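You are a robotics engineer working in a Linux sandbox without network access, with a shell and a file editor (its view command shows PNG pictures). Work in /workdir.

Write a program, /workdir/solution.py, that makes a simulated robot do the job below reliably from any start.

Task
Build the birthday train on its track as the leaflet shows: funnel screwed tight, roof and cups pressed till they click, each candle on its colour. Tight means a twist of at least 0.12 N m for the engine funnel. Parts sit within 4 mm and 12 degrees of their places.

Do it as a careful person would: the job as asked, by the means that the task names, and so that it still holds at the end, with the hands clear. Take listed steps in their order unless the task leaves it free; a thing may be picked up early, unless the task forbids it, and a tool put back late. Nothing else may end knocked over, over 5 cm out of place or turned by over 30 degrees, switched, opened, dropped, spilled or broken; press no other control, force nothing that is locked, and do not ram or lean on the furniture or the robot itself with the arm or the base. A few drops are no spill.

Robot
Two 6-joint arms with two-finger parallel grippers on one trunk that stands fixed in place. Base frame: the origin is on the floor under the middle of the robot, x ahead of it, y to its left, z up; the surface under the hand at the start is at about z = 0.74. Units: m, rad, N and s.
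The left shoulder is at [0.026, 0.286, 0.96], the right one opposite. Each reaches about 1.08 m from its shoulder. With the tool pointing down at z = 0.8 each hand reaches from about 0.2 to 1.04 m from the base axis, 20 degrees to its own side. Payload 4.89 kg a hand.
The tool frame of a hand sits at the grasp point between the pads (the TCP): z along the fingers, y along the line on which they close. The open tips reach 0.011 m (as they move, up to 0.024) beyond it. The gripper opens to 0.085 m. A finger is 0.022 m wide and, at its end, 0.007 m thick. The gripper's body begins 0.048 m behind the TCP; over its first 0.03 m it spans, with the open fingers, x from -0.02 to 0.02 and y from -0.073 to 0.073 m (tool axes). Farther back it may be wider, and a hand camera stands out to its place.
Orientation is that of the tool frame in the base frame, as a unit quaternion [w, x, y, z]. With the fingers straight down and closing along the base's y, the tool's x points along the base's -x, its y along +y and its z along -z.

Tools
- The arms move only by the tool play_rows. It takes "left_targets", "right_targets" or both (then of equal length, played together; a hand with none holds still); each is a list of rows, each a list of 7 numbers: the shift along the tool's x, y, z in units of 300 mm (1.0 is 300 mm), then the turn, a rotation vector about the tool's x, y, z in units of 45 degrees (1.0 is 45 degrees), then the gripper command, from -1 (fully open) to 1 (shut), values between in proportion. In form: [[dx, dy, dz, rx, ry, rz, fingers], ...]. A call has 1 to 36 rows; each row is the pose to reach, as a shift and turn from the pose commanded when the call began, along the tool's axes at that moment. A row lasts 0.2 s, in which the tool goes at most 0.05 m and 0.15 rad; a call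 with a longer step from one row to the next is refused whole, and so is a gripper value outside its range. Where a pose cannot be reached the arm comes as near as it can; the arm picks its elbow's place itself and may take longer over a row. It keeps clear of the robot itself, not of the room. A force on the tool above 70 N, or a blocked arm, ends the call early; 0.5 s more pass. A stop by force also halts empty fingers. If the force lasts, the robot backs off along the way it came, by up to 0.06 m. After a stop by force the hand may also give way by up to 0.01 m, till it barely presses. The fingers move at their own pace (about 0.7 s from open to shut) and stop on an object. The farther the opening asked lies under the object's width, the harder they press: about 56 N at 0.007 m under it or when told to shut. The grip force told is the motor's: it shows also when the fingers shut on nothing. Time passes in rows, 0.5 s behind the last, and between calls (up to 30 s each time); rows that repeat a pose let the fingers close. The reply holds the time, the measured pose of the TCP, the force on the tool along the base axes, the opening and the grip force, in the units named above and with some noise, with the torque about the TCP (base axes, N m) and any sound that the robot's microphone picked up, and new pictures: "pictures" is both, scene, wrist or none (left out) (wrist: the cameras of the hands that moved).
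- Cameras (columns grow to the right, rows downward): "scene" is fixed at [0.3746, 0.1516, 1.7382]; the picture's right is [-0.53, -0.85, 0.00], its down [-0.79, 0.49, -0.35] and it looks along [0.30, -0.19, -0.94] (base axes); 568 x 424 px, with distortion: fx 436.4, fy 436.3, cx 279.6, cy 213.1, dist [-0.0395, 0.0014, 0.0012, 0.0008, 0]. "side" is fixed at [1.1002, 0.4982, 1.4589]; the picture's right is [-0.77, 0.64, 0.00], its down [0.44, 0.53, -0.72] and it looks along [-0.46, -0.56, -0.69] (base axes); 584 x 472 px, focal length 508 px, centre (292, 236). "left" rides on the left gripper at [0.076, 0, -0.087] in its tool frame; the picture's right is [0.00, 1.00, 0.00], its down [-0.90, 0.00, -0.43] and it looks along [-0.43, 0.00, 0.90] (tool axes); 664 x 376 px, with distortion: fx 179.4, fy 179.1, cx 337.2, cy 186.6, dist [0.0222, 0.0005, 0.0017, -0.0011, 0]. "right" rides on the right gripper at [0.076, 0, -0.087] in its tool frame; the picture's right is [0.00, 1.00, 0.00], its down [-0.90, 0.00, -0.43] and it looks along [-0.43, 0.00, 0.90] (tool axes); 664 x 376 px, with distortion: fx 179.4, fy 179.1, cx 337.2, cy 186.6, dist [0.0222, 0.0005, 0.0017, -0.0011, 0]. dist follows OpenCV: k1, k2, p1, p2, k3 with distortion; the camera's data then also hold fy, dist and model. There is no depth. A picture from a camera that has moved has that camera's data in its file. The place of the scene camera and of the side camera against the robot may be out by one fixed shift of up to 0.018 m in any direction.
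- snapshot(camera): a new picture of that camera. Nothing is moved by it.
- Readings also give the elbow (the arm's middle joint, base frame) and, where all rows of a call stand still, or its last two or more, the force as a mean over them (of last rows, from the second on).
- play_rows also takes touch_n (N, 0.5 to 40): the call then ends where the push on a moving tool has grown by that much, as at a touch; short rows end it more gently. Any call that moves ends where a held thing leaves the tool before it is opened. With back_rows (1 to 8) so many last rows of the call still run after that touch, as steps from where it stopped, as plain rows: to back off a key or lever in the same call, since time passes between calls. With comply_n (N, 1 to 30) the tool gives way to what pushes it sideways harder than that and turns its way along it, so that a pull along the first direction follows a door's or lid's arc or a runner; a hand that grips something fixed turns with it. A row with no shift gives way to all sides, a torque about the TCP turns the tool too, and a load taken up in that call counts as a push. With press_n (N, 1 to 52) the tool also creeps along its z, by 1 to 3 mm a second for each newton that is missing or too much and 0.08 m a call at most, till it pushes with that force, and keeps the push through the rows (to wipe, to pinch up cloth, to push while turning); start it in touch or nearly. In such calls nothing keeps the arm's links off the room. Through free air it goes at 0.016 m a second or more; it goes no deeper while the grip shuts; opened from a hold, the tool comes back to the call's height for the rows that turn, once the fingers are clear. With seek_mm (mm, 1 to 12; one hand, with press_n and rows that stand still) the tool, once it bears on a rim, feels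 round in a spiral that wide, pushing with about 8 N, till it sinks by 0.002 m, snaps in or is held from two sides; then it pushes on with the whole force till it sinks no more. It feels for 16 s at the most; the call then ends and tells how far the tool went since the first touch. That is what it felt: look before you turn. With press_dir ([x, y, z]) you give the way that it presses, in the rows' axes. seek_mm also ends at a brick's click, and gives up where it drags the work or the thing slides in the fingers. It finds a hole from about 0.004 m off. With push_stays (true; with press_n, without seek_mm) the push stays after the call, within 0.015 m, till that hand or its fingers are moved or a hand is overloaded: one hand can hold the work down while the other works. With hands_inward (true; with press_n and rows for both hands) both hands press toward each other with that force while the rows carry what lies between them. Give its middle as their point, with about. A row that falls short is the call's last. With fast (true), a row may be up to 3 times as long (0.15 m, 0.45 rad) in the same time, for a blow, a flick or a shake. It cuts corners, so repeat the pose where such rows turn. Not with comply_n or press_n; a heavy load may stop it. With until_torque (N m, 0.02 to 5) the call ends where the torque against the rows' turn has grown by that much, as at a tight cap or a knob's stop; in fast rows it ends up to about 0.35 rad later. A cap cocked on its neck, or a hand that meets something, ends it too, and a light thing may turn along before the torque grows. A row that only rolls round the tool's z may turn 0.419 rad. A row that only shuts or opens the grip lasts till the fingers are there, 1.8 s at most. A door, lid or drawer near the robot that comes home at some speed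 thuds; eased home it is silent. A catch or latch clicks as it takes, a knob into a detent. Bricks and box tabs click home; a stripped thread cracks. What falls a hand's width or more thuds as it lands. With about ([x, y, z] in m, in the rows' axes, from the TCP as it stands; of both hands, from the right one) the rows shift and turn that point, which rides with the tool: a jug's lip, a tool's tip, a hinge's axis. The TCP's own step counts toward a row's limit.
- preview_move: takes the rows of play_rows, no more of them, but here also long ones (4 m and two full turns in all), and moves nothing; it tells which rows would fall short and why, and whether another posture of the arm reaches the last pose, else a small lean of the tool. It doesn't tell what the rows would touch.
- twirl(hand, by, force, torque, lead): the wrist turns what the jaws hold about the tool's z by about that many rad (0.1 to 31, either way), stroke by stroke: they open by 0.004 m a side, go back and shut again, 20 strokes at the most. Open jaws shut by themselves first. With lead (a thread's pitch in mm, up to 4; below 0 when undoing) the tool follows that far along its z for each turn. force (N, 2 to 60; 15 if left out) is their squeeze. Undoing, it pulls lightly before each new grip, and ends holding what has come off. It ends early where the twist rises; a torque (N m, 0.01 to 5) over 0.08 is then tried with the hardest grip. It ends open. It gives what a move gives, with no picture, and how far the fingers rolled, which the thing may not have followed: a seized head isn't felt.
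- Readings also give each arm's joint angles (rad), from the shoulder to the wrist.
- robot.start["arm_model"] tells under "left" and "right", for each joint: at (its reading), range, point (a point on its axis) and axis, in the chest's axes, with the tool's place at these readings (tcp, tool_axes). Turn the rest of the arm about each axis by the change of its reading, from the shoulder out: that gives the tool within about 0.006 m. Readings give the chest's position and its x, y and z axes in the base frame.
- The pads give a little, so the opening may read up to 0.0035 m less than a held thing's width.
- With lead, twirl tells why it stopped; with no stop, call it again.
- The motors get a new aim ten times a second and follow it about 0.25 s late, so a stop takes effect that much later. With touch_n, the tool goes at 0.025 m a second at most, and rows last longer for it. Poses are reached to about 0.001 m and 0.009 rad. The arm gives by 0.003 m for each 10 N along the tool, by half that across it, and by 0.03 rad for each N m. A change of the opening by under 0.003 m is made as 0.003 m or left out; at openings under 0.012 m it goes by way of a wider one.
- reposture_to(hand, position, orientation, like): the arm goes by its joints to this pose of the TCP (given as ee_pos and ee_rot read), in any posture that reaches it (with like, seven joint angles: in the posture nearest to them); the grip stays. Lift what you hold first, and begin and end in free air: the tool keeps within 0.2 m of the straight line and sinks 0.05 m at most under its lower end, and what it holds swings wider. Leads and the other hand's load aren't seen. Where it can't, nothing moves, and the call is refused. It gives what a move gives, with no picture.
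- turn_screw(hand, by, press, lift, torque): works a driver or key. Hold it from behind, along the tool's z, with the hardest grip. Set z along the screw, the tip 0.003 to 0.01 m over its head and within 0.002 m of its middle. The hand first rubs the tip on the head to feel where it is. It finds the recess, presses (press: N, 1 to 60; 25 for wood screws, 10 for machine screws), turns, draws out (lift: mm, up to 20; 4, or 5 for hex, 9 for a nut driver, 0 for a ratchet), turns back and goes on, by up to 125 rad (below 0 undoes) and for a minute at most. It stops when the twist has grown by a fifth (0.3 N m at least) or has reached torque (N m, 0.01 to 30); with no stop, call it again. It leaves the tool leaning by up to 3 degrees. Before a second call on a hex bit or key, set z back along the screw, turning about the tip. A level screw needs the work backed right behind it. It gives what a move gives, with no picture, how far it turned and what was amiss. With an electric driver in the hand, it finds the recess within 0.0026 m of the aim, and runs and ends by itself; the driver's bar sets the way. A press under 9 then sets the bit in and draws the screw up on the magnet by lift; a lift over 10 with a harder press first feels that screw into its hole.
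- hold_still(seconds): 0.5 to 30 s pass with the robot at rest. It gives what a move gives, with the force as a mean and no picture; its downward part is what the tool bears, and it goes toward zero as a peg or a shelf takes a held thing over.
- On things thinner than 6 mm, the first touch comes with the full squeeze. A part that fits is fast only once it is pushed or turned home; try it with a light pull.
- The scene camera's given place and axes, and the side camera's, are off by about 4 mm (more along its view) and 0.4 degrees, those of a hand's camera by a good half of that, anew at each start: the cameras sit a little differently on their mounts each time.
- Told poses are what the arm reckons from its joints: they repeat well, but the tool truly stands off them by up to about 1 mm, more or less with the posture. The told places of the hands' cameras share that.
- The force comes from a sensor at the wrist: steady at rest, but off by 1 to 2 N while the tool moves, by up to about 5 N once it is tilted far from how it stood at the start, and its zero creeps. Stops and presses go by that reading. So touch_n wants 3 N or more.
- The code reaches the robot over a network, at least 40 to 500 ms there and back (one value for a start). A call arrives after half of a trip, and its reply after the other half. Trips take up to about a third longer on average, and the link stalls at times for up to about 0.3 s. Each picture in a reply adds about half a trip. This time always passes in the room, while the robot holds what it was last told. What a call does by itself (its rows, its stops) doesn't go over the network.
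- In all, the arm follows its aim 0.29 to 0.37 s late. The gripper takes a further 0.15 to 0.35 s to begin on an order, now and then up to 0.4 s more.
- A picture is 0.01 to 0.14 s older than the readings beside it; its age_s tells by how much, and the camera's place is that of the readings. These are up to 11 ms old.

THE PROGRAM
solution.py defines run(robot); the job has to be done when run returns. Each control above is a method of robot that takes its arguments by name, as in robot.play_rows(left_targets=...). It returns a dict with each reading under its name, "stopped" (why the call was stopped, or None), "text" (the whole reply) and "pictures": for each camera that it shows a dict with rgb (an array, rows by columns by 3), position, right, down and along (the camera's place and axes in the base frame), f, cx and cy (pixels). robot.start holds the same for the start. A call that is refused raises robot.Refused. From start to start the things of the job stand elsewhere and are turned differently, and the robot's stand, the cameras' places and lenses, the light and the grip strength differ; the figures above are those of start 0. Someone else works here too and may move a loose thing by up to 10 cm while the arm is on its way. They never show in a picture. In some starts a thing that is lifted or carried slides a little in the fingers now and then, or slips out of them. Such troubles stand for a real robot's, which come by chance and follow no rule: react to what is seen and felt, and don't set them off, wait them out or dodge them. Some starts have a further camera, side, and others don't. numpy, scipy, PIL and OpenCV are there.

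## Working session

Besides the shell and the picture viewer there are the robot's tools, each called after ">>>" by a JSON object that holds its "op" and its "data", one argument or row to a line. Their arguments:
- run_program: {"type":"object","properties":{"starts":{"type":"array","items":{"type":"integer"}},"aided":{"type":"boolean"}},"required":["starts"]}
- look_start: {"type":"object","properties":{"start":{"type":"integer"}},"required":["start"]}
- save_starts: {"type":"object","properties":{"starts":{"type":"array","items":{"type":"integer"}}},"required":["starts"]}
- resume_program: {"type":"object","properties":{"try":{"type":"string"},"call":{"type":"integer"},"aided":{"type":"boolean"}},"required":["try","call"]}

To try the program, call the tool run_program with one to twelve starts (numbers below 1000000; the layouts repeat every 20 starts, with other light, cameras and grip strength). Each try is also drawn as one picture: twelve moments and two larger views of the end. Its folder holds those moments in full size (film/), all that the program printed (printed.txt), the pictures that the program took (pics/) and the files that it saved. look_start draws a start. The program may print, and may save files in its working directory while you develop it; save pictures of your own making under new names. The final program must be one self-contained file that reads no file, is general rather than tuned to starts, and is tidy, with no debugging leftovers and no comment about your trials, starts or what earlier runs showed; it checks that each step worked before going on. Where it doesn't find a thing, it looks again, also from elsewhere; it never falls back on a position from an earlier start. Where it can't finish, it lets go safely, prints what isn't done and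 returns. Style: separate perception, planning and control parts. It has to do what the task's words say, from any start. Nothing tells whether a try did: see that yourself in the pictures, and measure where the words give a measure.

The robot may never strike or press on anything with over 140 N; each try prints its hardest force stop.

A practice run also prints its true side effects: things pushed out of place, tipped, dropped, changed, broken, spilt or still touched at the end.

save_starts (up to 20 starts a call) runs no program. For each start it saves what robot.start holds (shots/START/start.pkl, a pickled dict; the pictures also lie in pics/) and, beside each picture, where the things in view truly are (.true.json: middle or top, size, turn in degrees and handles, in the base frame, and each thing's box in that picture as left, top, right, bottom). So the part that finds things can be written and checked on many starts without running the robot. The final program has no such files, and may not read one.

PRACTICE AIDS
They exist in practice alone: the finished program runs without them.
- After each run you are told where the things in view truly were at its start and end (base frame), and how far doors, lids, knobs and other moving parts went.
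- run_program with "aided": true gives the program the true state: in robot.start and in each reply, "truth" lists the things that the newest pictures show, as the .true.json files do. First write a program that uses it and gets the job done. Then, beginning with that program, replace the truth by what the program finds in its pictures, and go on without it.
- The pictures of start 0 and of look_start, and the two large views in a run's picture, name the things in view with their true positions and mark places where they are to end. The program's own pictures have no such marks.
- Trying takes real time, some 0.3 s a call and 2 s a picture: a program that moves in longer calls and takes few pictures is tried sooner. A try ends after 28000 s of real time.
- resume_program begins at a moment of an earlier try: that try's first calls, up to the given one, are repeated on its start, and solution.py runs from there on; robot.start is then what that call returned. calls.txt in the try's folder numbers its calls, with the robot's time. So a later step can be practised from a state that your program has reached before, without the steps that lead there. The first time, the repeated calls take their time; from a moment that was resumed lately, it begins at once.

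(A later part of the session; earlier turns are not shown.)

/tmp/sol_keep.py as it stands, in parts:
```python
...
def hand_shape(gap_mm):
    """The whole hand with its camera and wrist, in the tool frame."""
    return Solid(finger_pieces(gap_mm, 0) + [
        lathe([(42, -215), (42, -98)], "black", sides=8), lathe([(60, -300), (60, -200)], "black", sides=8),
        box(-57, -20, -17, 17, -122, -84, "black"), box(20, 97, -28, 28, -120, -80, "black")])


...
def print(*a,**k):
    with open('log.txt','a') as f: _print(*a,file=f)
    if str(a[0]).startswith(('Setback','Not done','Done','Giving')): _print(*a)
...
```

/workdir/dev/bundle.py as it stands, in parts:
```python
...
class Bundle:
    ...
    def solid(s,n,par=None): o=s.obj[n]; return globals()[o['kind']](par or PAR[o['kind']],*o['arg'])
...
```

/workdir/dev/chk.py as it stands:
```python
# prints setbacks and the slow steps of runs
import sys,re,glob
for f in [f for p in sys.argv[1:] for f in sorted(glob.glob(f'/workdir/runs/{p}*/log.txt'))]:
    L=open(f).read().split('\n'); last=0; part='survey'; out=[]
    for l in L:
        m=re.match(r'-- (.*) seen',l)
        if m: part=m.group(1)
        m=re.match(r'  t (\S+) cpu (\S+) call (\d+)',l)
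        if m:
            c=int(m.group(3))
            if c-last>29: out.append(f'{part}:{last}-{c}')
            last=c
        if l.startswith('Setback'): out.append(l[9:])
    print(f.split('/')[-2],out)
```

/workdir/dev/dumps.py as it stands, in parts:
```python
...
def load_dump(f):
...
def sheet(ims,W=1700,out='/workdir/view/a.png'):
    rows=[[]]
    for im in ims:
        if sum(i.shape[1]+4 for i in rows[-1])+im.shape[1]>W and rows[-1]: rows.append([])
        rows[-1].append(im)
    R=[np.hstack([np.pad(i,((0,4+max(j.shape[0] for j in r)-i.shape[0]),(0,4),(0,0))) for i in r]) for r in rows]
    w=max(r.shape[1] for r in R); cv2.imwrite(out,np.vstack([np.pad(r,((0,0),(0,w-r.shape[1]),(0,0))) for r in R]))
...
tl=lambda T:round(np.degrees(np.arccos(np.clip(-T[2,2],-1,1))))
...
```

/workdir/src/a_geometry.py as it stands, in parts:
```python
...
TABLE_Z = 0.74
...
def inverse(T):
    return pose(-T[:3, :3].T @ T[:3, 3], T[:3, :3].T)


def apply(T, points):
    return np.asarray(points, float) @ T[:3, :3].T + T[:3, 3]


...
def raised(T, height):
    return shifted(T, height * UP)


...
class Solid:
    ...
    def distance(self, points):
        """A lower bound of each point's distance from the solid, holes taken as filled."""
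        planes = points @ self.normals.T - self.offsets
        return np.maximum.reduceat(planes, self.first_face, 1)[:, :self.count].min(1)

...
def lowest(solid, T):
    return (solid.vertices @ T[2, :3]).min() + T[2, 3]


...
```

>>> {"op": "run_program", "data": {
  "starts": [115,116,117,118,119,120,121,122,123,124,125,126]
}}

```text
start 115: the program ran to its end; ended at 1030 s after 351 calls; force stops 0; side effects: none; picture: runs/040_start115/film.png
truly, at the start (base frame, m): train track middle [0.746, -0.133, 0.759], turned -90.0 degrees; engine chassis middle [0.572, 0.319, 0.774], turned 131.0 degrees; engine boiler middle [0.5, 0.081, 0.758], turned 165.0 degrees; engine cab middle [0.541, -0.002, 0.76], turned 114.0 degrees; train wagon middle [0.479, -0.211, 0.754], turned 122.0 degrees; birthday candle middle [0.692, -0.437, 0.78], turned -70.0 degrees; train wagon middle [0.627, 0.161, 0.754], turned 91.0 degrees; birthday candle middle [0.613, -0.466, 0.78], turned -70.0 degrees; train wagon middle [0.593, -0.314, 0.754], turned 102.0 degrees; birthday candle middle [0.732, -0.423, 0.78], turned -70.0 degrees; train wagon middle [0.636, -0.113, 0.754], turned 74.0 degrees; birthday candle middle [0.653, -0.452, 0.78], turned -70.0 degrees; sun figure middle [0.726, 0.25, 0.791], turned -105.0 degrees; number figure middle [0.709, 0.187, 0.791], turned -105.0 degrees; engine funnel middle [0.541, 0.178, 0.754], turned 35.0 degrees; cab roof middle [0.474, -0.08, 0.747], turned -55.0 degrees
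truly, at the end (base frame, m): train track middle [0.746, -0.133, 0.759], turned -90.0 degrees; engine chassis middle [0.73, 0.03, 0.785], turned -90.0 degrees; engine boiler middle [0.731, 0.049, 0.791], turned -90.0 degrees; engine cab middle [0.731, -0.002, 0.793], turned 90.0 degrees; train wagon middle [0.729, -0.073, 0.765], turned -90.0 degrees; birthday candle middle [0.729, -0.073, 0.807], turned -46.0 degrees; train wagon middle [0.73, -0.153, 0.765], turned -88.0 degrees; birthday candle middle [0.729, -0.153, 0.807], turned -35.0 degrees; train wagon middle [0.73, -0.232, 0.765], turned -90.0 degrees; birthday candle middle [0.73, -0.232, 0.807], turned -69.0 degrees; train wagon middle [0.73, -0.313, 0.765], turned -90.0 degrees; birthday candle middle [0.73, -0.313, 0.807], turned -59.0 degrees; sun figure middle [0.786, -0.021, 0.797], turned 90.0 degrees; number figure middle [0.785, -0.205, 0.797], turned -90.0 degrees; engine funnel middle [0.73, 0.051, 0.817], turned 18.0 degrees; cab roof middle [0.73, -0.003, 0.821], turned -90.0 degrees
Done: the train is built

start 116: the program ran to its end; ended at 896 s after 336 calls; force stops 0; side effects: none; picture: runs/040_start116/film.png
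truly, at the start (base frame, m): train track middle [0.763, -0.055, 0.759], turned -91.0 degrees; engine chassis middle [0.642, 0.19, 0.774], turned -83.0 degrees; engine boiler middle [0.594, 0.357, 0.758], turned 174.0 degrees; engine cab middle [0.703, 0.337, 0.76], turned 152.0 degrees; train wagon middle [0.65, -0.053, 0.754], turned -105.0 degrees; birthday candle middle [0.819, -0.376, 0.78], turned -83.0 degrees; train wagon middle [0.51, -0.135, 0.754], turned -66.0 degrees; birthday candle middle [0.736, -0.386, 0.78], turned -83.0 degrees; train wagon middle [0.779, -0.51, 0.754], turned 6.0 degrees; birthday candle middle [0.861, -0.372, 0.78], turned -83.0 degrees; train wagon middle [0.419, 0.11, 0.754], turned -148.0 degrees; birthday candle middle [0.777, -0.381, 0.78], turned -83.0 degrees; sun figure middle [0.886, 0.313, 0.791], turned -126.0 degrees; number figure middle [0.848, 0.261, 0.791], turned -126.0 degrees; engine funnel middle [0.724, 0.274, 0.754], turned -25.0 degrees; cab roof middle [0.476, 0.238, 0.747], turned 93.0 degrees
truly, at the end (base frame, m): train track middle [0.763, -0.055, 0.759], turned -91.0 degrees; engine chassis middle [0.751, 0.109, 0.785], turned -90.0 degrees; engine boiler middle [0.75, 0.129, 0.791], turned -90.0 degrees; engine cab middle [0.751, 0.078, 0.793], turned 180.0 degrees; train wagon middle [0.748, 0.007, 0.765], turned -92.0 degrees; birthday candle middle [0.748, 0.007, 0.807], turned -47.0 degrees; train wagon middle [0.746, -0.072, 0.765], turned -91.0 degrees; birthday candle middle [0.745, -0.072, 0.807], turned -66.0 degrees; train wagon middle [0.744, -0.153, 0.765], turned -91.0 degrees; birthday candle middle [0.744, -0.153, 0.807], turned -78.0 degrees; train wagon middle [0.743,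 -0.233, 0.765], turned -91.0 degrees; birthday candle middle [0.743, -0.233, 0.807], turned -76.0 degrees; sun figure middle [0.805, 0.058, 0.797], turned 89.0 degrees; number figure middle [0.801, -0.128, 0.797], turned -91.0 degrees; engine funnel middle [0.751, 0.131, 0.817], turned -74.0 degrees; cab roof middle [0.751, 0.077, 0.821], turned 90.0 degrees
Done: the train is built

start 117: the program ran to its end; ended at 908 s after 343 calls; force stops 0; side effects: none; picture: runs/040_start117/film.png
truly, at the start (base frame, m): train track middle [0.787, -0.032, 0.759], turned -92.0 degrees; engine chassis middle [0.414, 0.062, 0.774], turned 143.0 degrees; engine boiler middle [0.992, 0.305, 0.758], turned 46.0 degrees; engine cab middle [0.592, 0.35, 0.76], turned -141.0 degrees; train wagon middle [0.669, -0.074, 0.754], turned -85.0 degrees; birthday candle middle [0.744, -0.363, 0.78], turned -87.0 degrees; train wagon middle [0.623, 0.059, 0.754], turned 28.0 degrees; birthday candle middle [0.661, -0.367, 0.78], turned -87.0 degrees; train wagon middle [0.631, -0.456, 0.754], turned 18.0 degrees; birthday candle middle [0.786, -0.362, 0.78], turned -87.0 degrees; train wagon middle [0.682, 0.285, 0.754], turned -135.0 degrees; birthday candle middle [0.703, -0.365, 0.78], turned -87.0 degrees; sun figure middle [0.835, 0.371, 0.791], turned -91.0 degrees; number figure middle [0.834, 0.306, 0.791], turned -91.0 degrees; engine funnel middle [0.547, 0.154, 0.754], turned -79.0 degrees; cab roof middle [0.666, 0.191, 0.747], turned 18.0 degrees
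truly, at the end (base frame, m): train track middle [0.787, -0.032, 0.759], turned -92.0 degrees; engine chassis middle [0.777, 0.131, 0.785], turned -92.0 degrees; engine boiler middle [0.778, 0.149, 0.791], turned -92.0 degrees; engine cab middle [0.777, 0.098, 0.793], turned 178.0 degrees; train wagon middle [0.773, 0.028, 0.765], turned -92.0 degrees; birthday candle middle [0.773, 0.028, 0.807], turned -45.0 degrees; train wagon middle [0.769, -0.052, 0.765], turned -92.0 degrees; birthday candle middle [0.769, -0.052, 0.807], turned -57.0 degrees; train wagon middle [0.766, -0.132, 0.765], turned -91.0 degrees; birthday candle middle [0.766, -0.132, 0.807], turned -61.0 degrees; train wagon middle [0.763, -0.212, 0.765], turned -92.0 degrees; birthday candle middle [0.763, -0.212, 0.807], turned -76.0 degrees; sun figure middle [0.83, 0.079, 0.797], turned 88.0 degrees; number figure middle [0.823, -0.105, 0.797], turned -92.0 degrees; engine funnel middle [0.778, 0.152, 0.817], turned -133.0 degrees; cab roof middle [0.777, 0.098, 0.821], turned -2.0 degrees
Done: the train is built

start 118: the program ran to its end; ended at 935 s after 373 calls; force stops 0; side effects: none; picture: runs/040_start118/film.png
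truly, at the start (base frame, m): train track middle [0.789, -0.133, 0.759], turned -89.0 degrees; engine chassis middle [0.632, 0.223, 0.774], turned 153.0 degrees; engine boiler middle [0.487, 0.282, 0.758], turned 69.0 degrees; engine cab middle [0.982, 0.192, 0.76], turned 161.0 degrees; train wagon middle [0.496, 0.095, 0.754], turned -60.0 degrees; birthday candle middle [0.798, -0.424, 0.78], turned -88.0 degrees; train wagon middle [0.498, -0.13, 0.754], turned 66.0 degrees; birthday candle middle [0.714, -0.426, 0.78], turned -88.0 degrees; train wagon middle [0.465, -0.016, 0.754], turned 162.0 degrees; birthday candle middle [0.84, -0.423, 0.78], turned -88.0 degrees; train wagon middle [0.666, -0.12, 0.754], turned 64.0 degrees; birthday candle middle [0.756, -0.425, 0.78], turned -88.0 degrees; sun figure middle [0.775, 0.23, 0.791], turned -92.0 degrees; number figure middle [0.773, 0.166, 0.791], turned -92.0 degrees; engine funnel middle [0.978, 0.306, 0.754], turned 59.0 degrees; cab roof middle [0.862, 0.25, 0.747], turned -86.0 degrees
truly, at the end (base frame, m): train track middle [0.789, -0.133, 0.759], turned -89.0 degrees; engine chassis middle [0.771, 0.029, 0.785], turned -89.0 degrees; engine boiler middle [0.77, 0.048, 0.791], turned -89.0 degrees; engine cab middle [0.772, -0.003, 0.793], turned -88.0 degrees; train wagon middle [0.773, -0.073, 0.765], turned -89.0 degrees; birthday candle middle [0.773, -0.073, 0.807], turned -59.0 degrees; train wagon middle [0.774, -0.152, 0.765], turned -90.0 degrees; birthday candle middle [0.774, -0.152, 0.807], turned -69.0 degrees; train wagon middle [0.774, -0.233, 0.765], turned -89.0 degrees; birthday candle middle [0.774, -0.233, 0.807], turned -87.0 degrees; train wagon middle [0.777, -0.312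, 0.765], turned -88.0 degrees; birthday candle middle [0.777, -0.312, 0.807], turned -82.0 degrees; sun figure middle [0.827, -0.019, 0.797], turned -89.0 degrees; number figure middle [0.83, -0.204, 0.797], turned -89.0 degrees; engine funnel middle [0.77, 0.051, 0.817], turned -122.0 degrees; cab roof middle [0.772, -0.003, 0.821], turned -87.0 degrees
Done: the train is built

start 119: the program ran to its end; ended at 954 s after 341 calls; force stops 0; side effects: none; picture: runs/040_start119/film.png
truly, at the start (base frame, m): train track middle [0.796, -0.033, 0.759], turned -90.0 degrees; engine chassis middle [0.416, 0.25, 0.774], turned -2.0 degrees; engine boiler middle [0.723, 0.337, 0.758], turned -152.0 degrees; engine cab middle [0.831, 0.436, 0.76], turned 59.0 degrees; train wagon middle [0.61, -0.068, 0.754], turned -66.0 degrees; birthday candle middle [0.828, -0.374, 0.78], turned -96.0 degrees; train wagon middle [0.527, -0.06, 0.754], turned -87.0 degrees; birthday candle middle [0.744, -0.365, 0.78], turned -96.0 degrees; train wagon middle [0.429, -0.117, 0.754], turned 42.0 degrees; birthday candle middle [0.87, -0.378, 0.78], turned -96.0 degrees; train wagon middle [0.482, 0.104, 0.754], turned 165.0 degrees; birthday candle middle [0.786, -0.369, 0.78], turned -96.0 degrees; sun figure middle [0.822, 0.323, 0.791], turned -96.0 degrees; number figure middle [0.815, 0.258, 0.791], turned -96.0 degrees; engine funnel middle [0.558, 0.372, 0.754], turned 81.0 degrees; cab roof middle [0.965, 0.362, 0.747], turned -72.0 degrees
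truly, at the end (base frame, m): train track middle [0.796, -0.033, 0.759], turned -90.0 degrees; engine chassis middle [0.781, 0.131, 0.785], turned -89.0 degrees; engine boiler middle [0.78, 0.15, 0.791], turned -89.0 degrees; engine cab middle [0.781, 0.099, 0.793], turned 1.0 degrees; train wagon middle [0.781, 0.028, 0.765], turned -91.0 degrees; birthday candle middle [0.781, 0.028, 0.807], turned -60.0 degrees; train wagon middle [0.78, -0.053, 0.765], turned -90.0 degrees; birthday candle middle [0.78, -0.054, 0.807], turned -76.0 degrees; train wagon middle [0.781, -0.133, 0.765], turned -90.0 degrees; birthday candle middle [0.781, -0.134, 0.807], turned -71.0 degrees; train wagon middle [0.781, -0.213, 0.765], turned -90.0 degrees; birthday candle middle [0.781, -0.213, 0.807], turned -95.0 degrees; sun figure middle [0.835, 0.08, 0.797], turned 90.0 degrees; number figure middle [0.835, -0.105, 0.797], turned -90.0 degrees; engine funnel middle [0.78, 0.152, 0.817], turned 60.0 degrees; cab roof middle [0.781, 0.098, 0.821], turned -89.0 degrees
Done: the train is built

start 120: the program ran to its end; ended at 809 s after 341 calls; force stops 0; side effects: none; picture: runs/040_start120/film.png
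truly, at the start (base frame, m): train track middle [0.796, -0.083, 0.759], turned -90.0 degrees; engine chassis middle [0.678, 0.132, 0.774], turned -94.0 degrees; engine boiler middle [0.654, 0.27, 0.758], turned 8.0 degrees; engine cab middle [0.954, 0.198, 0.76], turned 92.0 degrees; train wagon middle [0.674, -0.013, 0.754], turned -90.0 degrees; birthday candle middle [0.732, -0.428, 0.78], turned -69.0 degrees; train wagon middle [0.537, 0.047, 0.754], turned 8.0 degrees; birthday candle middle [0.654, -0.458, 0.78], turned -69.0 degrees; train wagon middle [0.614, -0.282, 0.754], turned -38.0 degrees; birthday candle middle [0.772, -0.413, 0.78], turned -69.0 degrees; train wagon middle [0.4, 0.024, 0.754], turned -27.0 degrees; birthday candle middle [0.693, -0.443, 0.78], turned -69.0 degrees; sun figure middle [0.831, 0.306, 0.791], turned -74.0 degrees; number figure middle [0.849, 0.243, 0.791], turned -74.0 degrees; engine funnel middle [0.503, -0.171, 0.754], turned -68.0 degrees; cab roof middle [0.665, 0.345, 0.747], turned 149.0 degrees
truly, at the end (base frame, m): train track middle [0.796, -0.083, 0.759], turned -90.0 degrees; engine chassis middle [0.78, 0.081, 0.785], turned -89.0 degrees; engine boiler middle [0.78, 0.1, 0.791], turned -89.0 degrees; engine cab middle [0.781, 0.049, 0.793], turned -179.0 degrees; train wagon middle [0.781, -0.022, 0.765], turned -90.0 degrees; birthday candle middle [0.78, -0.022, 0.807], turned -45.0 degrees; train wagon middle [0.78, -0.102, 0.765], turned -90.0 degrees; birthday candle middle [0.78, -0.103, 0.807], turned -45.0 degrees; train wagon middle [0.78, -0.182, 0.765], turned -90.0 degrees; birthday candle middle [0.78, -0.182, 0.807], turned -45.0 degrees; train wagon middle [0.779, -0.262, 0.765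], turned -90.0 degrees; birthday candle middle [0.779, -0.262, 0.807], turned -62.0 degrees; sun figure middle [0.835, 0.03, 0.797], turned -90.0 degrees; number figure middle [0.835, -0.155, 0.797], turned -90.0 degrees; engine funnel middle [0.78, 0.102, 0.817], turned -66.0 degrees; cab roof middle [0.781, 0.048, 0.821], turned -179.0 degrees
Done: the train is built

start 121: the program ran to its end; ended at 837 s after 340 calls; force stops 0; side effects: none; picture: runs/040_start121/film.png
truly, at the start (base frame, m): train track middle [0.747, -0.058, 0.759], turned -92.0 degrees; engine chassis middle [0.582, 0.35, 0.774], turned 98.0 degrees; engine boiler middle [0.81, 0.443, 0.758], turned -57.0 degrees; engine cab middle [0.647, 0.138, 0.76], turned -67.0 degrees; train wagon middle [0.582, -0.055, 0.754], turned 66.0 degrees; birthday candle middle [0.611, -0.379, 0.78], turned -86.0 degrees; train wagon middle [0.439, 0.125, 0.754], turned -47.0 degrees; birthday candle middle [0.527, -0.385, 0.78], turned -86.0 degrees; train wagon middle [0.638, -0.181, 0.754], turned -95.0 degrees; birthday candle middle [0.653, -0.376, 0.78], turned -86.0 degrees; train wagon middle [0.619, 0.065, 0.754], turned 1.0 degrees; birthday candle middle [0.569, -0.382, 0.78], turned -86.0 degrees; sun figure middle [0.786, 0.343, 0.791], turned -92.0 degrees; number figure middle [0.784, 0.278, 0.791], turned -92.0 degrees; engine funnel middle [0.408, -0.046, 0.754], turned 77.0 degrees; cab roof middle [0.409, 0.283, 0.747], turned 176.0 degrees
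truly, at the end (base frame, m): train track middle [0.747, -0.058, 0.759], turned -91.0 degrees; engine chassis middle [0.735, 0.105, 0.785], turned -91.0 degrees; engine boiler middle [0.736, 0.124, 0.791], turned -91.0 degrees; engine cab middle [0.735, 0.073, 0.793], turned -91.0 degrees; train wagon middle [0.732, 0.002, 0.765], turned -92.0 degrees; birthday candle middle [0.731, 0.002, 0.807], turned -61.0 degrees; train wagon middle [0.73, -0.077, 0.765], turned -92.0 degrees; birthday candle middle [0.73, -0.078, 0.807], turned -60.0 degrees; train wagon middle [0.727, -0.157, 0.765], turned -91.0 degrees; birthday candle middle [0.727, -0.157, 0.807], turned -66.0 degrees; train wagon middle [0.725, -0.238, 0.765], turned -91.0 degrees; birthday candle middle [0.725, -0.238, 0.807], turned -76.0 degrees; sun figure middle [0.789, 0.053, 0.797], turned 88.0 degrees; number figure middle [0.784, -0.132, 0.797], turned -91.0 degrees; engine funnel middle [0.736, 0.127, 0.817], turned 85.0 degrees; cab roof middle [0.735, 0.073, 0.821], turned 179.0 degrees
Done: the train is built

start 122: the program ran to its end; ended at 778 s after 331 calls; force stops 0; side effects: none; picture: runs/040_start122/film.png
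truly, at the start (base frame, m): train track middle [0.746, -0.133, 0.759], turned -90.0 degrees; engine chassis middle [0.562, 0.134, 0.774], turned 28.0 degrees; engine boiler middle [0.839, 0.165, 0.758], turned 166.0 degrees; engine cab middle [0.668, 0.231, 0.76], turned -54.0 degrees; train wagon middle [0.454, -0.085, 0.754], turned -88.0 degrees; birthday candle middle [0.714, -0.501, 0.78], turned -91.0 degrees; train wagon middle [0.503, 0.029, 0.754], turned -162.0 degrees; birthday candle middle [0.63, -0.5, 0.78], turned -91.0 degrees; train wagon middle [0.565, -0.41, 0.754], turned -67.0 degrees; birthday candle middle [0.756, -0.502, 0.78], turned -91.0 degrees; train wagon middle [0.558, -0.206, 0.754], turned 79.0 degrees; birthday candle middle [0.672, -0.501, 0.78], turned -91.0 degrees; sun figure middle [0.74, 0.231, 0.791], turned -76.0 degrees; number figure middle [0.755, 0.168, 0.791], turned -76.0 degrees; engine funnel middle [0.672, 0.294, 0.754], turned -165.0 degrees; cab roof middle [0.544, 0.259, 0.747], turned 101.0 degrees
truly, at the end (base frame, m): train track middle [0.746, -0.133, 0.759], turned -90.0 degrees; engine chassis middle [0.73, 0.03, 0.785], turned -90.0 degrees; engine boiler middle [0.73, 0.049, 0.791], turned -91.0 degrees; engine cab middle [0.73, -0.002, 0.793], turned -89.0 degrees; train wagon middle [0.729, -0.073, 0.765], turned -90.0 degrees; birthday candle middle [0.729, -0.073, 0.807], turned -55.0 degrees; train wagon middle [0.729, -0.154, 0.765], turned -90.0 degrees; birthday candle middle [0.729, -0.153, 0.807], turned -47.0 degrees; train wagon middle [0.729, -0.234, 0.765], turned -90.0 degrees; birthday candle middle [0.729, -0.234, 0.807], turned -77.0 degrees; train wagon middle [0.73, -0.314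, 0.765], turned -89.0 degrees; birthday candle middle [0.73, -0.314, 0.807], turned -73.0 degrees; sun figure middle [0.785, -0.02, 0.797], turned -90.0 degrees; number figure middle [0.785, -0.205, 0.797], turned -90.0 degrees; engine funnel middle [0.73, 0.052, 0.817], turned 161.0 degrees; cab roof middle [0.73, -0.002, 0.821], turned 90.0 degrees
Done: the train is built

start 123: the program ran to its end; ended at 840 s after 345 calls; force stops 0; side effects: none; picture: runs/040_start123/film.png
truly, at the start (base frame, m): train track middle [0.772, -0.082, 0.759], turned -91.0 degrees; engine chassis middle [0.664, 0.348, 0.774], turned 133.0 degrees; engine boiler middle [0.634, -0.073, 0.758], turned 5.0 degrees; engine cab middle [0.433, 0.051, 0.76], turned 146.0 degrees; train wagon middle [0.597, 0.09, 0.754], turned 70.0 degrees; birthday candle middle [0.75, -0.393, 0.78], turned -94.0 degrees; train wagon middle [0.531, -0.074, 0.754], turned 70.0 degrees; birthday candle middle [0.667, -0.387, 0.78], turned -94.0 degrees; train wagon middle [0.61, -0.19, 0.754], turned 10.0 degrees; birthday candle middle [0.792, -0.396, 0.78], turned -94.0 degrees; train wagon middle [0.627, 0.216, 0.754], turned 96.0 degrees; birthday candle middle [0.708, -0.39, 0.78], turned -94.0 degrees; sun figure middle [0.903, 0.174, 0.791], turned -60.0 degrees; number figure middle [0.936, 0.118, 0.791], turned -60.0 degrees; engine funnel middle [0.514, 0.112, 0.754], turned 151.0 degrees; cab roof middle [0.759, 0.228, 0.747], turned -131.0 degrees
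truly, at the end (base frame, m): train track middle [0.772, -0.082, 0.759], turned -91.0 degrees; engine chassis middle [0.759, 0.081, 0.785], turned -90.0 degrees; engine boiler middle [0.759, 0.099, 0.791], turned -90.0 degrees; engine cab middle [0.76, 0.048, 0.793], turned 180.0 degrees; train wagon middle [0.758, -0.022, 0.765], turned -92.0 degrees; birthday candle middle [0.757, -0.022, 0.807], turned -76.0 degrees; train wagon middle [0.755, -0.102, 0.765], turned -91.0 degrees; birthday candle middle [0.755, -0.102, 0.807], turned -77.0 degrees; train wagon middle [0.755, -0.182, 0.765], turned -91.0 degrees; birthday candle middle [0.755, -0.182, 0.807], turned -75.0 degrees; train wagon middle [0.754, -0.262, 0.765], turned -91.0 degrees; birthday candle middle [0.754, -0.262, 0.807], turned -95.0 degrees; sun figure middle [0.813, 0.03, 0.797], turned -91.0 degrees; number figure middle [0.809, -0.155, 0.797], turned -91.0 degrees; engine funnel middle [0.759, 0.102, 0.817], turned 153.0 degrees; cab roof middle [0.759, 0.048, 0.821], turned -90.0 degrees
Done: the train is built

start 124: the program ran to its end; ended at 1234 s after 437 calls; force stops 0; side effects: none; picture: runs/040_start124/film.png
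truly, at the start (base frame, m): train track middle [0.842, 0.02, 0.759], turned -88.0 degrees; engine chassis middle [0.499, 0.122, 0.774], turned 106.0 degrees; engine boiler middle [0.537, 0.33, 0.758], turned 124.0 degrees; engine cab middle [0.58, 0.163, 0.76], turned -73.0 degrees; train wagon middle [0.689, -0.077, 0.754], turned -167.0 degrees; birthday candle middle [0.821, -0.339, 0.78], turned -91.0 degrees; train wagon middle [0.67, 0.162, 0.754], turned -67.0 degrees; birthday candle middle [0.738, -0.338, 0.78], turned -91.0 degrees; train wagon middle [0.498, -0.263, 0.754], turned -9.0 degrees; birthday candle middle [0.863, -0.34, 0.78], turned -91.0 degrees; train wagon middle [0.653, -0.172, 0.754], turned -180.0 degrees; birthday candle middle [0.78, -0.338, 0.78], turned -91.0 degrees; sun figure middle [0.84, 0.421, 0.791], turned -88.0 degrees; number figure middle [0.842, 0.356, 0.791], turned -88.0 degrees; engine funnel middle [0.684, 0.38, 0.754], turned 82.0 degrees; cab roof middle [0.742, 0.461, 0.747], turned -51.0 degrees
truly, at the end (base frame, m): train track middle [0.843, 0.02, 0.759], turned -88.0 degrees; engine chassis middle [0.821, 0.183, 0.785], turned -88.0 degrees; engine boiler middle [0.82, 0.202, 0.791], turned -88.0 degrees; engine cab middle [0.823, 0.151, 0.793], turned -88.0 degrees; train wagon middle [0.824, 0.081, 0.765], turned -88.0 degrees; birthday candle middle [0.824, 0.081, 0.807], turned 163.0 degrees; train wagon middle [0.828, 0.001, 0.765], turned -87.0 degrees; birthday candle middle [0.828, 0.001, 0.807], turned -72.0 degrees; train wagon middle [0.83, -0.08, 0.765], turned -88.0 degrees; birthday candle middle [0.83, -0.08, 0.807], turned -73.0 degrees; train wagon middle [0.833, -0.16, 0.765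], turned -88.0 degrees; birthday candle middle [0.833, -0.16, 0.807], turned -80.0 degrees; sun figure middle [0.878, 0.134, 0.797], turned 92.0 degrees; number figure middle [0.884, -0.051, 0.797], turned -88.0 degrees; engine funnel middle [0.82, 0.205, 0.817], turned 39.0 degrees; cab roof middle [0.822, 0.151, 0.821], turned -88.0 degrees
Setback: the boiler slipped out of the fingers
Setback: the pink wagon slipped out of the fingers
Setback: the teal wagon slipped out of the fingers
Setback: the teal wagon slipped out of the fingers
Done: the train is built

start 125: the program ran to its end; ended at 1263 s after 441 calls; force stops 0; side effects: none; picture: runs/040_start125/film.png
truly, at the start (base frame, m): train track middle [0.788, -0.082, 0.759], turned -87.0 degrees; engine chassis middle [0.565, 0.09, 0.774], turned -166.0 degrees; engine boiler middle [0.714, 0.229, 0.758], turned 110.0 degrees; engine cab middle [0.673, 0.022, 0.76], turned -7.0 degrees; train wagon middle [0.67, -0.143, 0.754], turned -89.0 degrees; birthday candle middle [0.761, -0.463, 0.78], turned -111.0 degrees; train wagon middle [0.469, -0.172, 0.754], turned -89.0 degrees; birthday candle middle [0.683, -0.433, 0.78], turned -111.0 degrees; train wagon middle [0.666, -0.313, 0.754], turned -83.0 degrees; birthday candle middle [0.801, -0.477, 0.78], turned -111.0 degrees; train wagon middle [0.594, -0.017, 0.754], turned -79.0 degrees; birthday candle middle [0.722, -0.448, 0.78], turned -111.0 degrees; sun figure middle [0.966, 0.271, 0.791], turned -129.0 degrees; number figure middle [0.926, 0.22, 0.791], turned -129.0 degrees; engine funnel middle [0.503, -0.094, 0.754], turned 99.0 degrees; cab roof middle [0.753, 0.352, 0.747], turned -172.0 degrees
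truly, at the end (base frame, m): train track middle [0.788, -0.082, 0.759], turned -87.0 degrees; engine chassis middle [0.763, 0.08, 0.785], turned -87.0 degrees; engine boiler middle [0.761, 0.099, 0.791], turned -87.0 degrees; engine cab middle [0.764, 0.048, 0.793], turned 3.0 degrees; train wagon middle [0.767, -0.023, 0.765], turned -87.0 degrees; birthday candle middle [0.767, -0.023, 0.807], turned -72.0 degrees; train wagon middle [0.772, -0.102, 0.765], turned -87.0 degrees; birthday candle middle [0.772, -0.102, 0.807], turned -71.0 degrees; train wagon middle [0.776, -0.183, 0.765], turned -86.0 degrees; birthday candle middle [0.776, -0.183, 0.807], turned -102.0 degrees; train wagon middle [0.78, -0.263, 0.765], turned -87.0 degrees; birthday candle middle [0.781, -0.263, 0.807], turned -42.0 degrees; sun figure middle [0.821, 0.032, 0.797], turned 93.0 degrees; number figure middle [0.831, -0.153, 0.797], turned -87.0 degrees; engine funnel middle [0.761, 0.102, 0.817], turned 109.0 degrees; cab roof middle [0.764, 0.048, 0.821], turned 2.0 degrees
Setback: the roof slipped out of the fingers
Setback: the roof slipped out of the fingers
Setback: the roof does not go in
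Done: the train is built

start 126: the program ran to its end; ended at 1003 s after 379 calls; force stops 0; side effects: none; picture: runs/040_start126/film.png
truly, at the start (base frame, m): train track middle [0.896, -0.133, 0.759], turned -90.0 degrees; engine chassis middle [0.652, 0.238, 0.774], turned -137.0 degrees; engine boiler middle [0.888, 0.304, 0.758], turned -25.0 degrees; engine cab middle [0.845, 0.149, 0.76], turned 166.0 degrees; train wagon middle [0.528, -0.107, 0.754], turned 177.0 degrees; birthday candle middle [0.859, -0.434, 0.78], turned -90.0 degrees; train wagon middle [0.75, -0.203, 0.754], turned -58.0 degrees; birthday candle middle [0.775, -0.435, 0.78], turned -90.0 degrees; train wagon middle [0.775, -0.321, 0.754], turned -88.0 degrees; birthday candle middle [0.901, -0.434, 0.78], turned -90.0 degrees; train wagon middle [0.743, 0.006, 0.754], turned -122.0 degrees; birthday candle middle [0.817, -0.435, 0.78], turned -90.0 degrees; sun figure middle [0.933, 0.223, 0.791], turned -92.0 degrees; number figure middle [0.931, 0.158, 0.791], turned -92.0 degrees; engine funnel middle [1.028, 0.22, 0.754], turned -88.0 degrees; cab roof middle [0.614, 0.117, 0.747], turned -110.0 degrees
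truly, at the end (base frame, m): train track middle [0.896, -0.133, 0.759], turned -90.0 degrees; engine chassis middle [0.88, 0.029, 0.785], turned -90.0 degrees; engine boiler middle [0.88, 0.048, 0.791], turned -89.0 degrees; engine cab middle [0.88, -0.003, 0.793], turned 0.0 degrees; train wagon middle [0.88, -0.074, 0.765], turned -89.0 degrees; birthday candle middle [0.88, -0.074, 0.807], turned -60.0 degrees; train wagon middle [0.881, -0.154, 0.765], turned -90.0 degrees; birthday candle middle [0.881, -0.154, 0.807], turned -60.0 degrees; train wagon middle [0.881, -0.233, 0.765], turned -90.0 degrees; birthday candle middle [0.881, -0.233, 0.807], turned -77.0 degrees; train wagon middle [0.88, -0.313, 0.765], turned -90.0 degrees; birthday candle middle [0.879, -0.313, 0.807], turned -81.0 degrees; sun figure middle [0.938, -0.02, 0.797], turned -90.0 degrees; number figure middle [0.935, -0.206, 0.797], turned -90.0 degrees; engine funnel middle [0.88, 0.051, 0.817], turned 156.0 degrees; cab roof middle [0.88, -0.003, 0.821], turned 90.0 degrees
Setback: the cup 3 is not where it was
Done: the train is built
```

```bash
cd /workdir && python dev/chk.py 040 && echo && awk '/^-- roof/{f=1} /^-- pink wagon/{f=0} f' runs/040_start125/log.txt | cut -c1-230
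```

```text
040_start115 []
040_start116 []
040_start117 []
040_start118 ['funnel:76-113']
040_start119 []
040_start120 []
040_start121 []
040_start122 []
040_start123 []
040_start124 ['the boiler slipped out of the fingers', 'boiler:50-80', 'the pink wagon slipped out of the fingers', 'pink wagon:119-149', 'the teal wagon slipped out of the fingers', 'the teal wagon slipped out of the fingers', 'teal wagon:149-233']
040_start125 ['the roof slipped out of the fingers', 'the roof slipped out of the fingers', 'the roof does not go in', 'roof:86-198']
040_start126 ['funnel:63-99', 'the cup 3 is not where it was', 'cup 3:223-258']

-- roof seen True *m0.86(-0.49 -0.57 0.63)(0.02 -0.08 0.32) m0.86 (0.753 0.352 0.741)
  grip left y tilt 1 gap 41.9 F (-0.3 0.4 4.1) N 61.1 
Setback: the roof slipped out of the fingers
  SETBACK call 93 t 350.5 [('left', 'roof', '(0.806 0.110 0.874)', 0.0307, 0.033), ('right', None, '(0.421 -0.520 1.072)', 0.0851, 0.085)] stopped in row 9 (left hand): the held thing left the tool; the commanded pose is now the m
    spot (0.790 0.165 0.758) 0.508
    spot (0.791 0.165 0.758) 0.597
  anyhow roof 5 1.68/0.88 up-0.35 1.10/0.45 up0.44 0.89/0.24 up-0.70 0.71/0.19 up0.82 0.70/0.16 up0.23 (0.790 0.165 0.760) cpu 58
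-- roof seen True *m0.94(-0.25 -0.10 0.72)(-0.07 -0.14 0.39) m0.94 (0.788 0.171 0.763)
  grip left y tilt 10 gap 41.9 F (-0.3 -0.1 0.5) N 61.0 STOPOVER
Setback: the roof slipped out of the fingers
  SETBACK call 113 t 423.2 [('left', 'roof', '(0.537 0.043 0.859)', 0.0333, 0.033), ('right', None, '(0.421 -0.520 1.072)', 0.0851, 0.085)] stopped in row 10 (left hand): the held thing left the tool; the commanded pose is now the
    spot (0.624 0.068 0.754) 0.559
    spot (0.626 0.069 0.754) 0.665
  anyhow roof 5 1.87/0.95 up-1.00 1.57/0.95 up1.00 1.12/0.45 up0.71 1.08/0.39 up0.71 0.89/0.43 up0.85 (0.626 0.069 0.747) cpu 79
-- roof seen True *m0.94(-0.24 0.14 0.14)(0.01 0.20 0.18) m0.94 (0.626 0.069 0.755)
  grip left y tilt 30 gap 41.9 F (-0.3 -0.4 0.2) N 60.4 STOPOVER
  inhand *m0.76(-0.63 -0.09 -0.22)(-0.09 -0.18 0.07) m0.78(-1.26 -0.08 0.69)(-0.08 -0.45 0.09) m0.80(-2.47 -0.01 2.46)(-0.02 -1.22 0.14) gap 41.9
  felt (-0.55 0.67 9.34)(0.07 0.04 0.06) F (4.5 -1.9 -0.6) M [0.03, 0.4, -0.56] gap 41.9 stopped in row 5 (left hand): touch
  felt (-0.45 0.57 9.14)(-0.14 -0.00 -0.13) F (4.4 -2.0 -0.3) M [0.0, 0.43, -0.58] gap 41.9 stopped in row 3 (left hand): touch
  inhand *m0.78(-0.12 -0.04 0.11)(-0.05 -0.12 0.03) gap 41.9
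  felt (-0.64 0.58 8.62)(0.01 -0.10 -0.03) F (4.5 -1.7 -0.4) M [-0.04, 0.43, -0.56] gap 41.9 stopped in row 5 (left hand): touch
  felt (-0.64 0.48 8.32)(0.03 -0.15 -0.07) F (4.2 -2.1 -1.3) M [0.0, 0.43, -0.53] gap 41.9 stopped in row 3 (left hand): touch
  inhand *m0.76(-0.09 -0.04 0.14)(-0.05 -0.06 -0.01) m0.78(-0.46 0.00 0.68)(-0.03 -0.21 0.02) m0.79(-0.48 0.01 0.70)(-0.03 -0.31 0.01) gap 41.9
  felt (-0.97 0.48 8.09)(0.04 -0.19 -0.20) F (4.0 -1.9 -1.1) M [-0.02, 0.42, -0.51] gap 41.9 stopped in row 6 (left hand): touch
  felt (0.03 0.38 7.99)(0.07 -0.12 -0.07) F (4.2 -1.5 -0.2) M [-0.08, 0.43, -0.48] gap 41.9 stopped in row 3 (left hand): touch
Setback: the roof does not go in
  SETBACK call 150 t 525.7 [('left', 'roof', '(0.493 0.014 0.791)', 0.0419, 0.033), ('right', None, '(0.421 -0.520 1.072)', 0.0851, 0.085)] 
    spot (0.627 0.067 0.754) 0.683
    spot (0.627 0.068 0.754) 0.661
  anyhow roof 5 1.88/0.95 up-1.00 1.58/0.95 up1.00 1.57/0.95 up1.00 1.57/0.95 up1.00 1.10/0.44 up0.63 (0.627 0.068 0.747) cpu 105
-- roof seen True *m0.93(0.78 -0.06 -0.30)(-0.32 -0.01 0.27) m0.93 (0.628 0.067 0.755)
  grip right y tilt 30 gap 41.9 F (-2.7 0.0 2.4) N 60.8 STOPOVER
  inhand *m0.76(0.22 0.10 0.21)(0.05 0.04 -0.02) m0.76(0.23 0.10 0.19)(0.05 0.05 -0.02) m0.77(-0.85 0.06 1.79)(0.02 -0.48 -0.02) gap 41.9
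  felt (-0.11 0.28 -4.20)(-0.01 -0.06 0.05) F (0.0 -0.2 1.5) M [-0.12, -0.07, -0.04] gap 41.9 stopped in row 10 (right hand): touch
  placed roof m0.90  (0.09 0.49 -2.35)(-0.27 0.43 0.13) 
    spot (0.622 0.019 0.760) 0.556
    spot (0.622 0.019 0.760) 0.550
  anyhow roof 5 1.80/0.91 up-0.00 1.14/0.40 up-0.08 0.65/0.17 up0.35 (0.620 0.020 0.761) cpu 130
-- roof seen True *m0.81(-0.37 0.41 0.05)(-0.46 -0.54 0.42) m0.81 (0.625 0.015 0.761)
  grip left y tilt 40 gap 41.9 F (-0.9 -0.2 0.4) N 60.9 
  inhand *m0.57(-0.18 -0.07 -0.24)(0.02 -0.08 0.02) m0.61(-0.44 -0.06 0.21)(0.03 -0.04 0.02) m0.67(0.28 -0.08 -1.11)(-0.01 -0.73 0.01) gap 41.9
  target True m0.41(0.45 -2.61 0.02)(0.01 -0.06 -0.51)
  felt (0.55 -0.27 5.12)(0.10 0.13 0.14) F (2.5 -1.7 -1.6) M [-0.05, 0.23, -0.25] gap 41.9 stopped in row 10 (left hand): touch
  felt (-0.35 -0.27 1.22)(0.02 0.20 0.11) F (2.0 -1.4 0.2) M [-0.08, 0.19, -0.15] gap 41.9 stopped in row 4 (left hand): touch
  placed roof m0.74  (0.33 0.77 0.71)(-0.63 0.11 0.39) 
  felt (0.61 -0.07 0.20)(-0.09 -0.07 0.08) F (-0.2 -0.7 1.0) M [0.09, -0.02, 0.03] gap 0.0 stopped in row 5 (left hand): touch
  pressed (1.01 -0.07 -1.00)(-0.28 -0.38 0.08) F (-1.1 -1.8 10.1) M [0.07, -0.05, 0.03] gap 0.0 heard: snap
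  t 692.4 cpu 138 call 198
```

```bash
cd /workdir && grep -n -B3 -A14 "^Setback" runs/040_start126/log.txt | cut -c1-200; grep -n "^-- cup" runs/040_start126/log.txt | cut -c1-200; grep -n "^-- cup" runs/039_start106/log.txt | cut -c1-200
```

```text
116-  pressed (0.40 -0.28 0.84)(0.11 0.02 -0.16) F (-3.7 -0.8 18.7) M [-0.03, 0.17, 0.0] gap 0.0 heard: snap
117-  t 637.6 cpu 71 call 223
118--- cup 3 seen False *m0.43(1.77 -0.24 -0.79)(-0.08 -5.06 3.44) m0.43 m0.00 (0.620 -0.114 0.740)
119:Setback: the cup 3 is not where it was
120-  SETBACK call 225 t 642.3 [('left', None, '(0.420 0.520 1.071)', 0.0, 0), ('right', None, '(0.620 -0.114 0.801)', 0.0449, 0.045)] 
121-    spot (0.631 -0.038 0.752) 0.390
122-    spot (0.631 -0.040 0.752) 0.431
123-  anyhow cup 3 5 1.80/0.83 up1.00 1.70/0.83 up1.00 1.41/0.63 up-0.70 1.37/0.62 up-0.62 1.34/0.58 up-0.81 (0.630 -0.039 0.750) cpu 84
124--- cup 3 seen True *m0.83(0.21 -0.11 0.47)(0.00 -0.10 1.41) m0.81 (0.631 -0.039 0.740)
125-  grip right y tilt 0 gap 26.9 F (0.1 0.0 0.0) N 41.7 
126-  inhand *m0.76(0.04 -0.10 -0.11)(0.00 -0.06 -0.00) m0.76(0.09 -0.10 -0.13)(0.01 -0.04 -0.00) m0.74(0.19 -0.09 -0.43)(-0.01 -0.23 -0.00) gap 26.9
127-  target True m0.95(-0.51 -0.51 -0.08)(0.03 -0.21 1.61)
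128-  felt (0.26 0.38 1.49)(-0.12 -0.10 -0.22) F (0.4 0.6 0.2) M [-0.05, 0.02, 0.0] gap 26.9 stopped in row 13 (right hand): touch
129-  placed cup 3 m0.86  (-0.01 0.84 0.01)(0.38 -0.48 -0.29) 
130-  felt (-0.47 0.50 1.69)(-0.23 -0.12 0.24) F (0.2 0.3 0.6) M [-0.02, 0.02, -0.01] gap 0.0 stopped in row 5 (right hand): touch
131-  pressed (-0.17 0.40 1.49)(-0.23 -0.23 0.24) F (-2.7 -0.2 11.3) M [-0.05, 0.11, 0.0] gap 0.0 
132-  pressed (-0.87 0.20 0.29)(-0.23 -0.35 0.24) F (-4.8 -0.7 19.4) M [-0.02, 0.22, -0.02] gap 0.0 heard: snap
133-  t 729.1 cpu 88 call 258
91:-- cup 1 seen True *m0.86(-0.36 -0.67 -0.07)(-0.03 -0.04 -0.08) m0.85 (0.631 -0.266 0.740)
103:-- cup 2 seen True m0.83 *m0.85(-0.99 0.01 0.24)(-0.02 -0.03 -0.65) (0.648 -0.330 0.740)
118:-- cup 3 seen False *m0.43(1.77 -0.24 -0.79)(-0.08 -5.06 3.44) m0.43 m0.00 (0.620 -0.114 0.740)
124:-- cup 3 seen True *m0.83(0.21 -0.11 0.47)(0.00 -0.10 1.41) m0.81 (0.631 -0.039 0.740)
134:-- cup 4 seen True *m0.81(0.10 -1.05 0.20)(-0.02 -0.08 -0.31) m0.81 (0.666 -0.201 0.740)
94:-- cup 1 seen True *m0.83(-0.43 -0.31 0.04)(-0.01 -0.03 -0.54) m0.83 (0.631 -0.267 0.740)
105:-- cup 2 seen True m0.79 *m0.80(-0.88 0.23 0.06)(0.00 0.03 -0.21) (0.648 -0.330 0.740)
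116:-- cup 3 seen True m0.82 *m0.82(-0.55 -0.07 -0.37)(0.01 -0.04 0.38) (0.666 -0.201 0.740)
128:-- cup 4 seen True *m0.86(-0.12 -0.21 -0.07)(-0.01 -0.06 -1.13) m0.85 (0.621 -0.115 0.740)
```

```bash
cd /workdir && sed -n 124,152p runs/040_start125/calls.txt | cut -c1-200; ls runs/040_start125 | grep -i "roof\|^d0[12]" | tr '\n' ' '; ls runs/040_start125/film; ls runs/040_start125/pics | grep -E "^1[345]" | tr '\n' ' '; cat src/b1_gripper.py
```

```text
124 453.2 s play_rows
125 455.7 s play_rows
126 475.5 s play_rows
127 477.1 s play_rows
128 479.7 s play_rows
129 486.6 s play_rows
130 488.4 s play_rows
131 490.9 s play_rows
132 492.3 s play_rows
133 498.1 s play_rows
134 500.2 s play_rows
135 501.6 s play_rows
136 503.5 s play_rows
137 504.8 s play_rows
138 506.3 s play_rows
139 507.9 s play_rows
140 509.6 s play_rows
141 511.0 s play_rows
142 512.9 s play_rows
143 514.2 s play_rows
144 515.6 s play_rows
145 517.2 s play_rows
146 519.4 s play_rows
147 520.7 s play_rows
148 522.8 s play_rows
149 524.2 s play_rows
150 525.7 s play_rows
151 527.5 s play_rows
152 532.3 s play_rows
d010_inhand_58.pkl d011_target_58.pkl d012_placed_63.pkl d013_pick_65.pkl d014_inhand_71.pkl d015_target_71.pkl d016_pick_88.pkl d017_anyhow_105.pkl d018_pick_108.pkl d019_anyhow_125.pkl d020_pick_128.pkl d021_inhand_133.pkl d022_inhand_139.pkl d023_inhand_145.pkl d024_anyhow_160.pkl d025_pick_163.pkl d026_inhand_168.pkl d027_placed_171.pkl d028_anyhow_177.pkl d029_pick_179.pkl ov016_pick_roof.jpg ov017_anyhow_roof.jpg ov018_pick_roof.jpg ov019_anyhow_roof.jpg ov020_pick_roof.jpg ov021_inhand_roof.jpg ov022_inhand_roof.jpg ov023_inhand_roof.jpg ov024_anyhow_roof.jpg ov025_pick_roof.jpg ov026_inhand_roof.jpg ov027_placed_roof.jpg ov028_anyhow_roof.jpg ov029_pick_roof.jpg ov030_inhand_roof.jpg ov031_target_roof.jpg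 ov032_placed_roof.jpg 00_0s.png
01_49s.png
02_89s.png
03_113s.png
04_171s.png
05_237s.png
06_404s.png
07_502s.png
08_715s.png
09_881s.png
10_1147s.png
11_1263s.png
131_left.json 131_left.png 132_left.json 132_left.png 133_left.json 133_left.png 134_left.json 134_left.png 137_left.json 137_left.png 138_left.json 138_left.png 143_left.json 143_left.png 147_left.json 147_left.png 148_left.json 148_left.png 149_left.json 149_left.png 150_left.json 150_left.png 151_left.json 151_left.png 152_left.json 152_left.png 153_left.json 153_left.png 154_left.json 154_left.png 156_left.json 156_left.png 157_left.json 157_left.png 

def tip_of(gap):
    """How far the fingertips reach beyond the TCP at an opening."""
    return np.sqrt(0.0575 ** 2 - (gap / 2 - 0.0057) ** 2) - 0.033


def finger_pieces(gap_mm, grow):
    g, tip = gap_mm / 2, tip_of(gap_mm * MM) / MM
    pieces = [box(-20 - grow, 20 + grow, -74, 74, -100, -48 + grow, "black")]
    for s in (-1, 1):
        inner = s * (g - grow / 3)
        pieces += [
            box(-11 - grow, 11 + grow, inner, s * (g + 7 + grow), tip - 38, tip + grow, "black"),
            box(-8 - grow, 8 + grow, s * (g + 5), s * (g + 14 + grow), tip - 38, tip - 5 + grow, "black"),
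            prism([(inner, tip - 37 + grow), (s * (g + 31 + grow), tip - 42 + grow),
                   (s * (72 + grow), -60), (s * min(g - grow, 5), -60)], -19 - grow, 19 + grow, "black", "x")]
    return pieces


@functools.lru_cache(None)
def finger_shapes(gap_mm, grow=3):
    """What the fingers hide from the hand's own camera, in the tool frame."""
    return Solid(finger_pieces(gap_mm, grow))


@functools.lru_cache(None)
def hand_shape(gap_mm):
    """The whole hand with its camera and wrist, in the tool frame."""
    return Solid(finger_pieces(gap_mm, 0) + [
        lathe([(42, -215), (42, -98)], "black", sides=8), lathe([(60, -300), (60, -200)], "black", sides=8),
        box(-57, -20, -17, 17, -122, -84, "black"), box(20, 97, -28, 28, -120, -80, "black")])
```

```bash
cd /workdir && cat > /tmp/r1.py <<'EOF'
exec(open('/workdir/dev/dumps.py').read())
w,N,views,held=load_dump('runs/040_start125/d021_inhand_133.pkl')
T=views[0].tool; print(T, tl(T)); P=T@held.local; print(P)
print('lowest part',lowest(held.solid,P)-TABLE_Z,'hand',lowest(hand_shape(42),T)-TABLE_Z)
S=hand_shape(42)
for pc in S.pieces if hasattr(S,'pieces') else []:
    pass
for t in w.things:
    if t.known and t is not held: 
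        d=t.solid.distance(apply(inverse(t.pose),apply(raised(T,-.012),S.outline))).min()
        if d<.08: print(t.name,t.middle,d)
ims=[cv2.resize(cv2.imread(f'runs/040_start125/film/07_502s.png'),None,fx=1.5,fy=1.5)]+[cv2.imread(f'runs/040_start125/ov02{k}_inhand_roof.jpg') for k in (1,2,3)]+[cv2.imread('runs/040_start125/pics/131_left.png')]
sheet(ims)
EOF
python /tmp/r1.py
```

```text
[[-0.3548 -0.7077 -0.611   0.4939]
 [-0.3544  0.7066 -0.6125  0.0139]
 [ 0.8652 -0.0007 -0.5014  0.7907]
 [ 0.      0.      0.      1.    ]] 60
[[ 0.0031 -0.7084 -0.7058  0.4856]
 [ 0.0002  0.7058 -0.7084  0.0056]
 [ 1.      0.0021  0.0023  0.7807]
 [ 0.      0.      0.      1.    ]]
lowest part 0.019695586521546238 hand 0.029916162061166318
track [ 0.7876 -0.0829  0.7594] 0.07552755467318485
chassis [0.7623 0.079  0.7857] 0.07388195658690705
purple wagon [ 0.594  -0.0172  0.7541] 0.010778637939883897
cab [0.7635 0.0468 0.7937] 0.0795943391538896
funnel [0.7612 0.1007 0.8186] 0.06591265156216267
```

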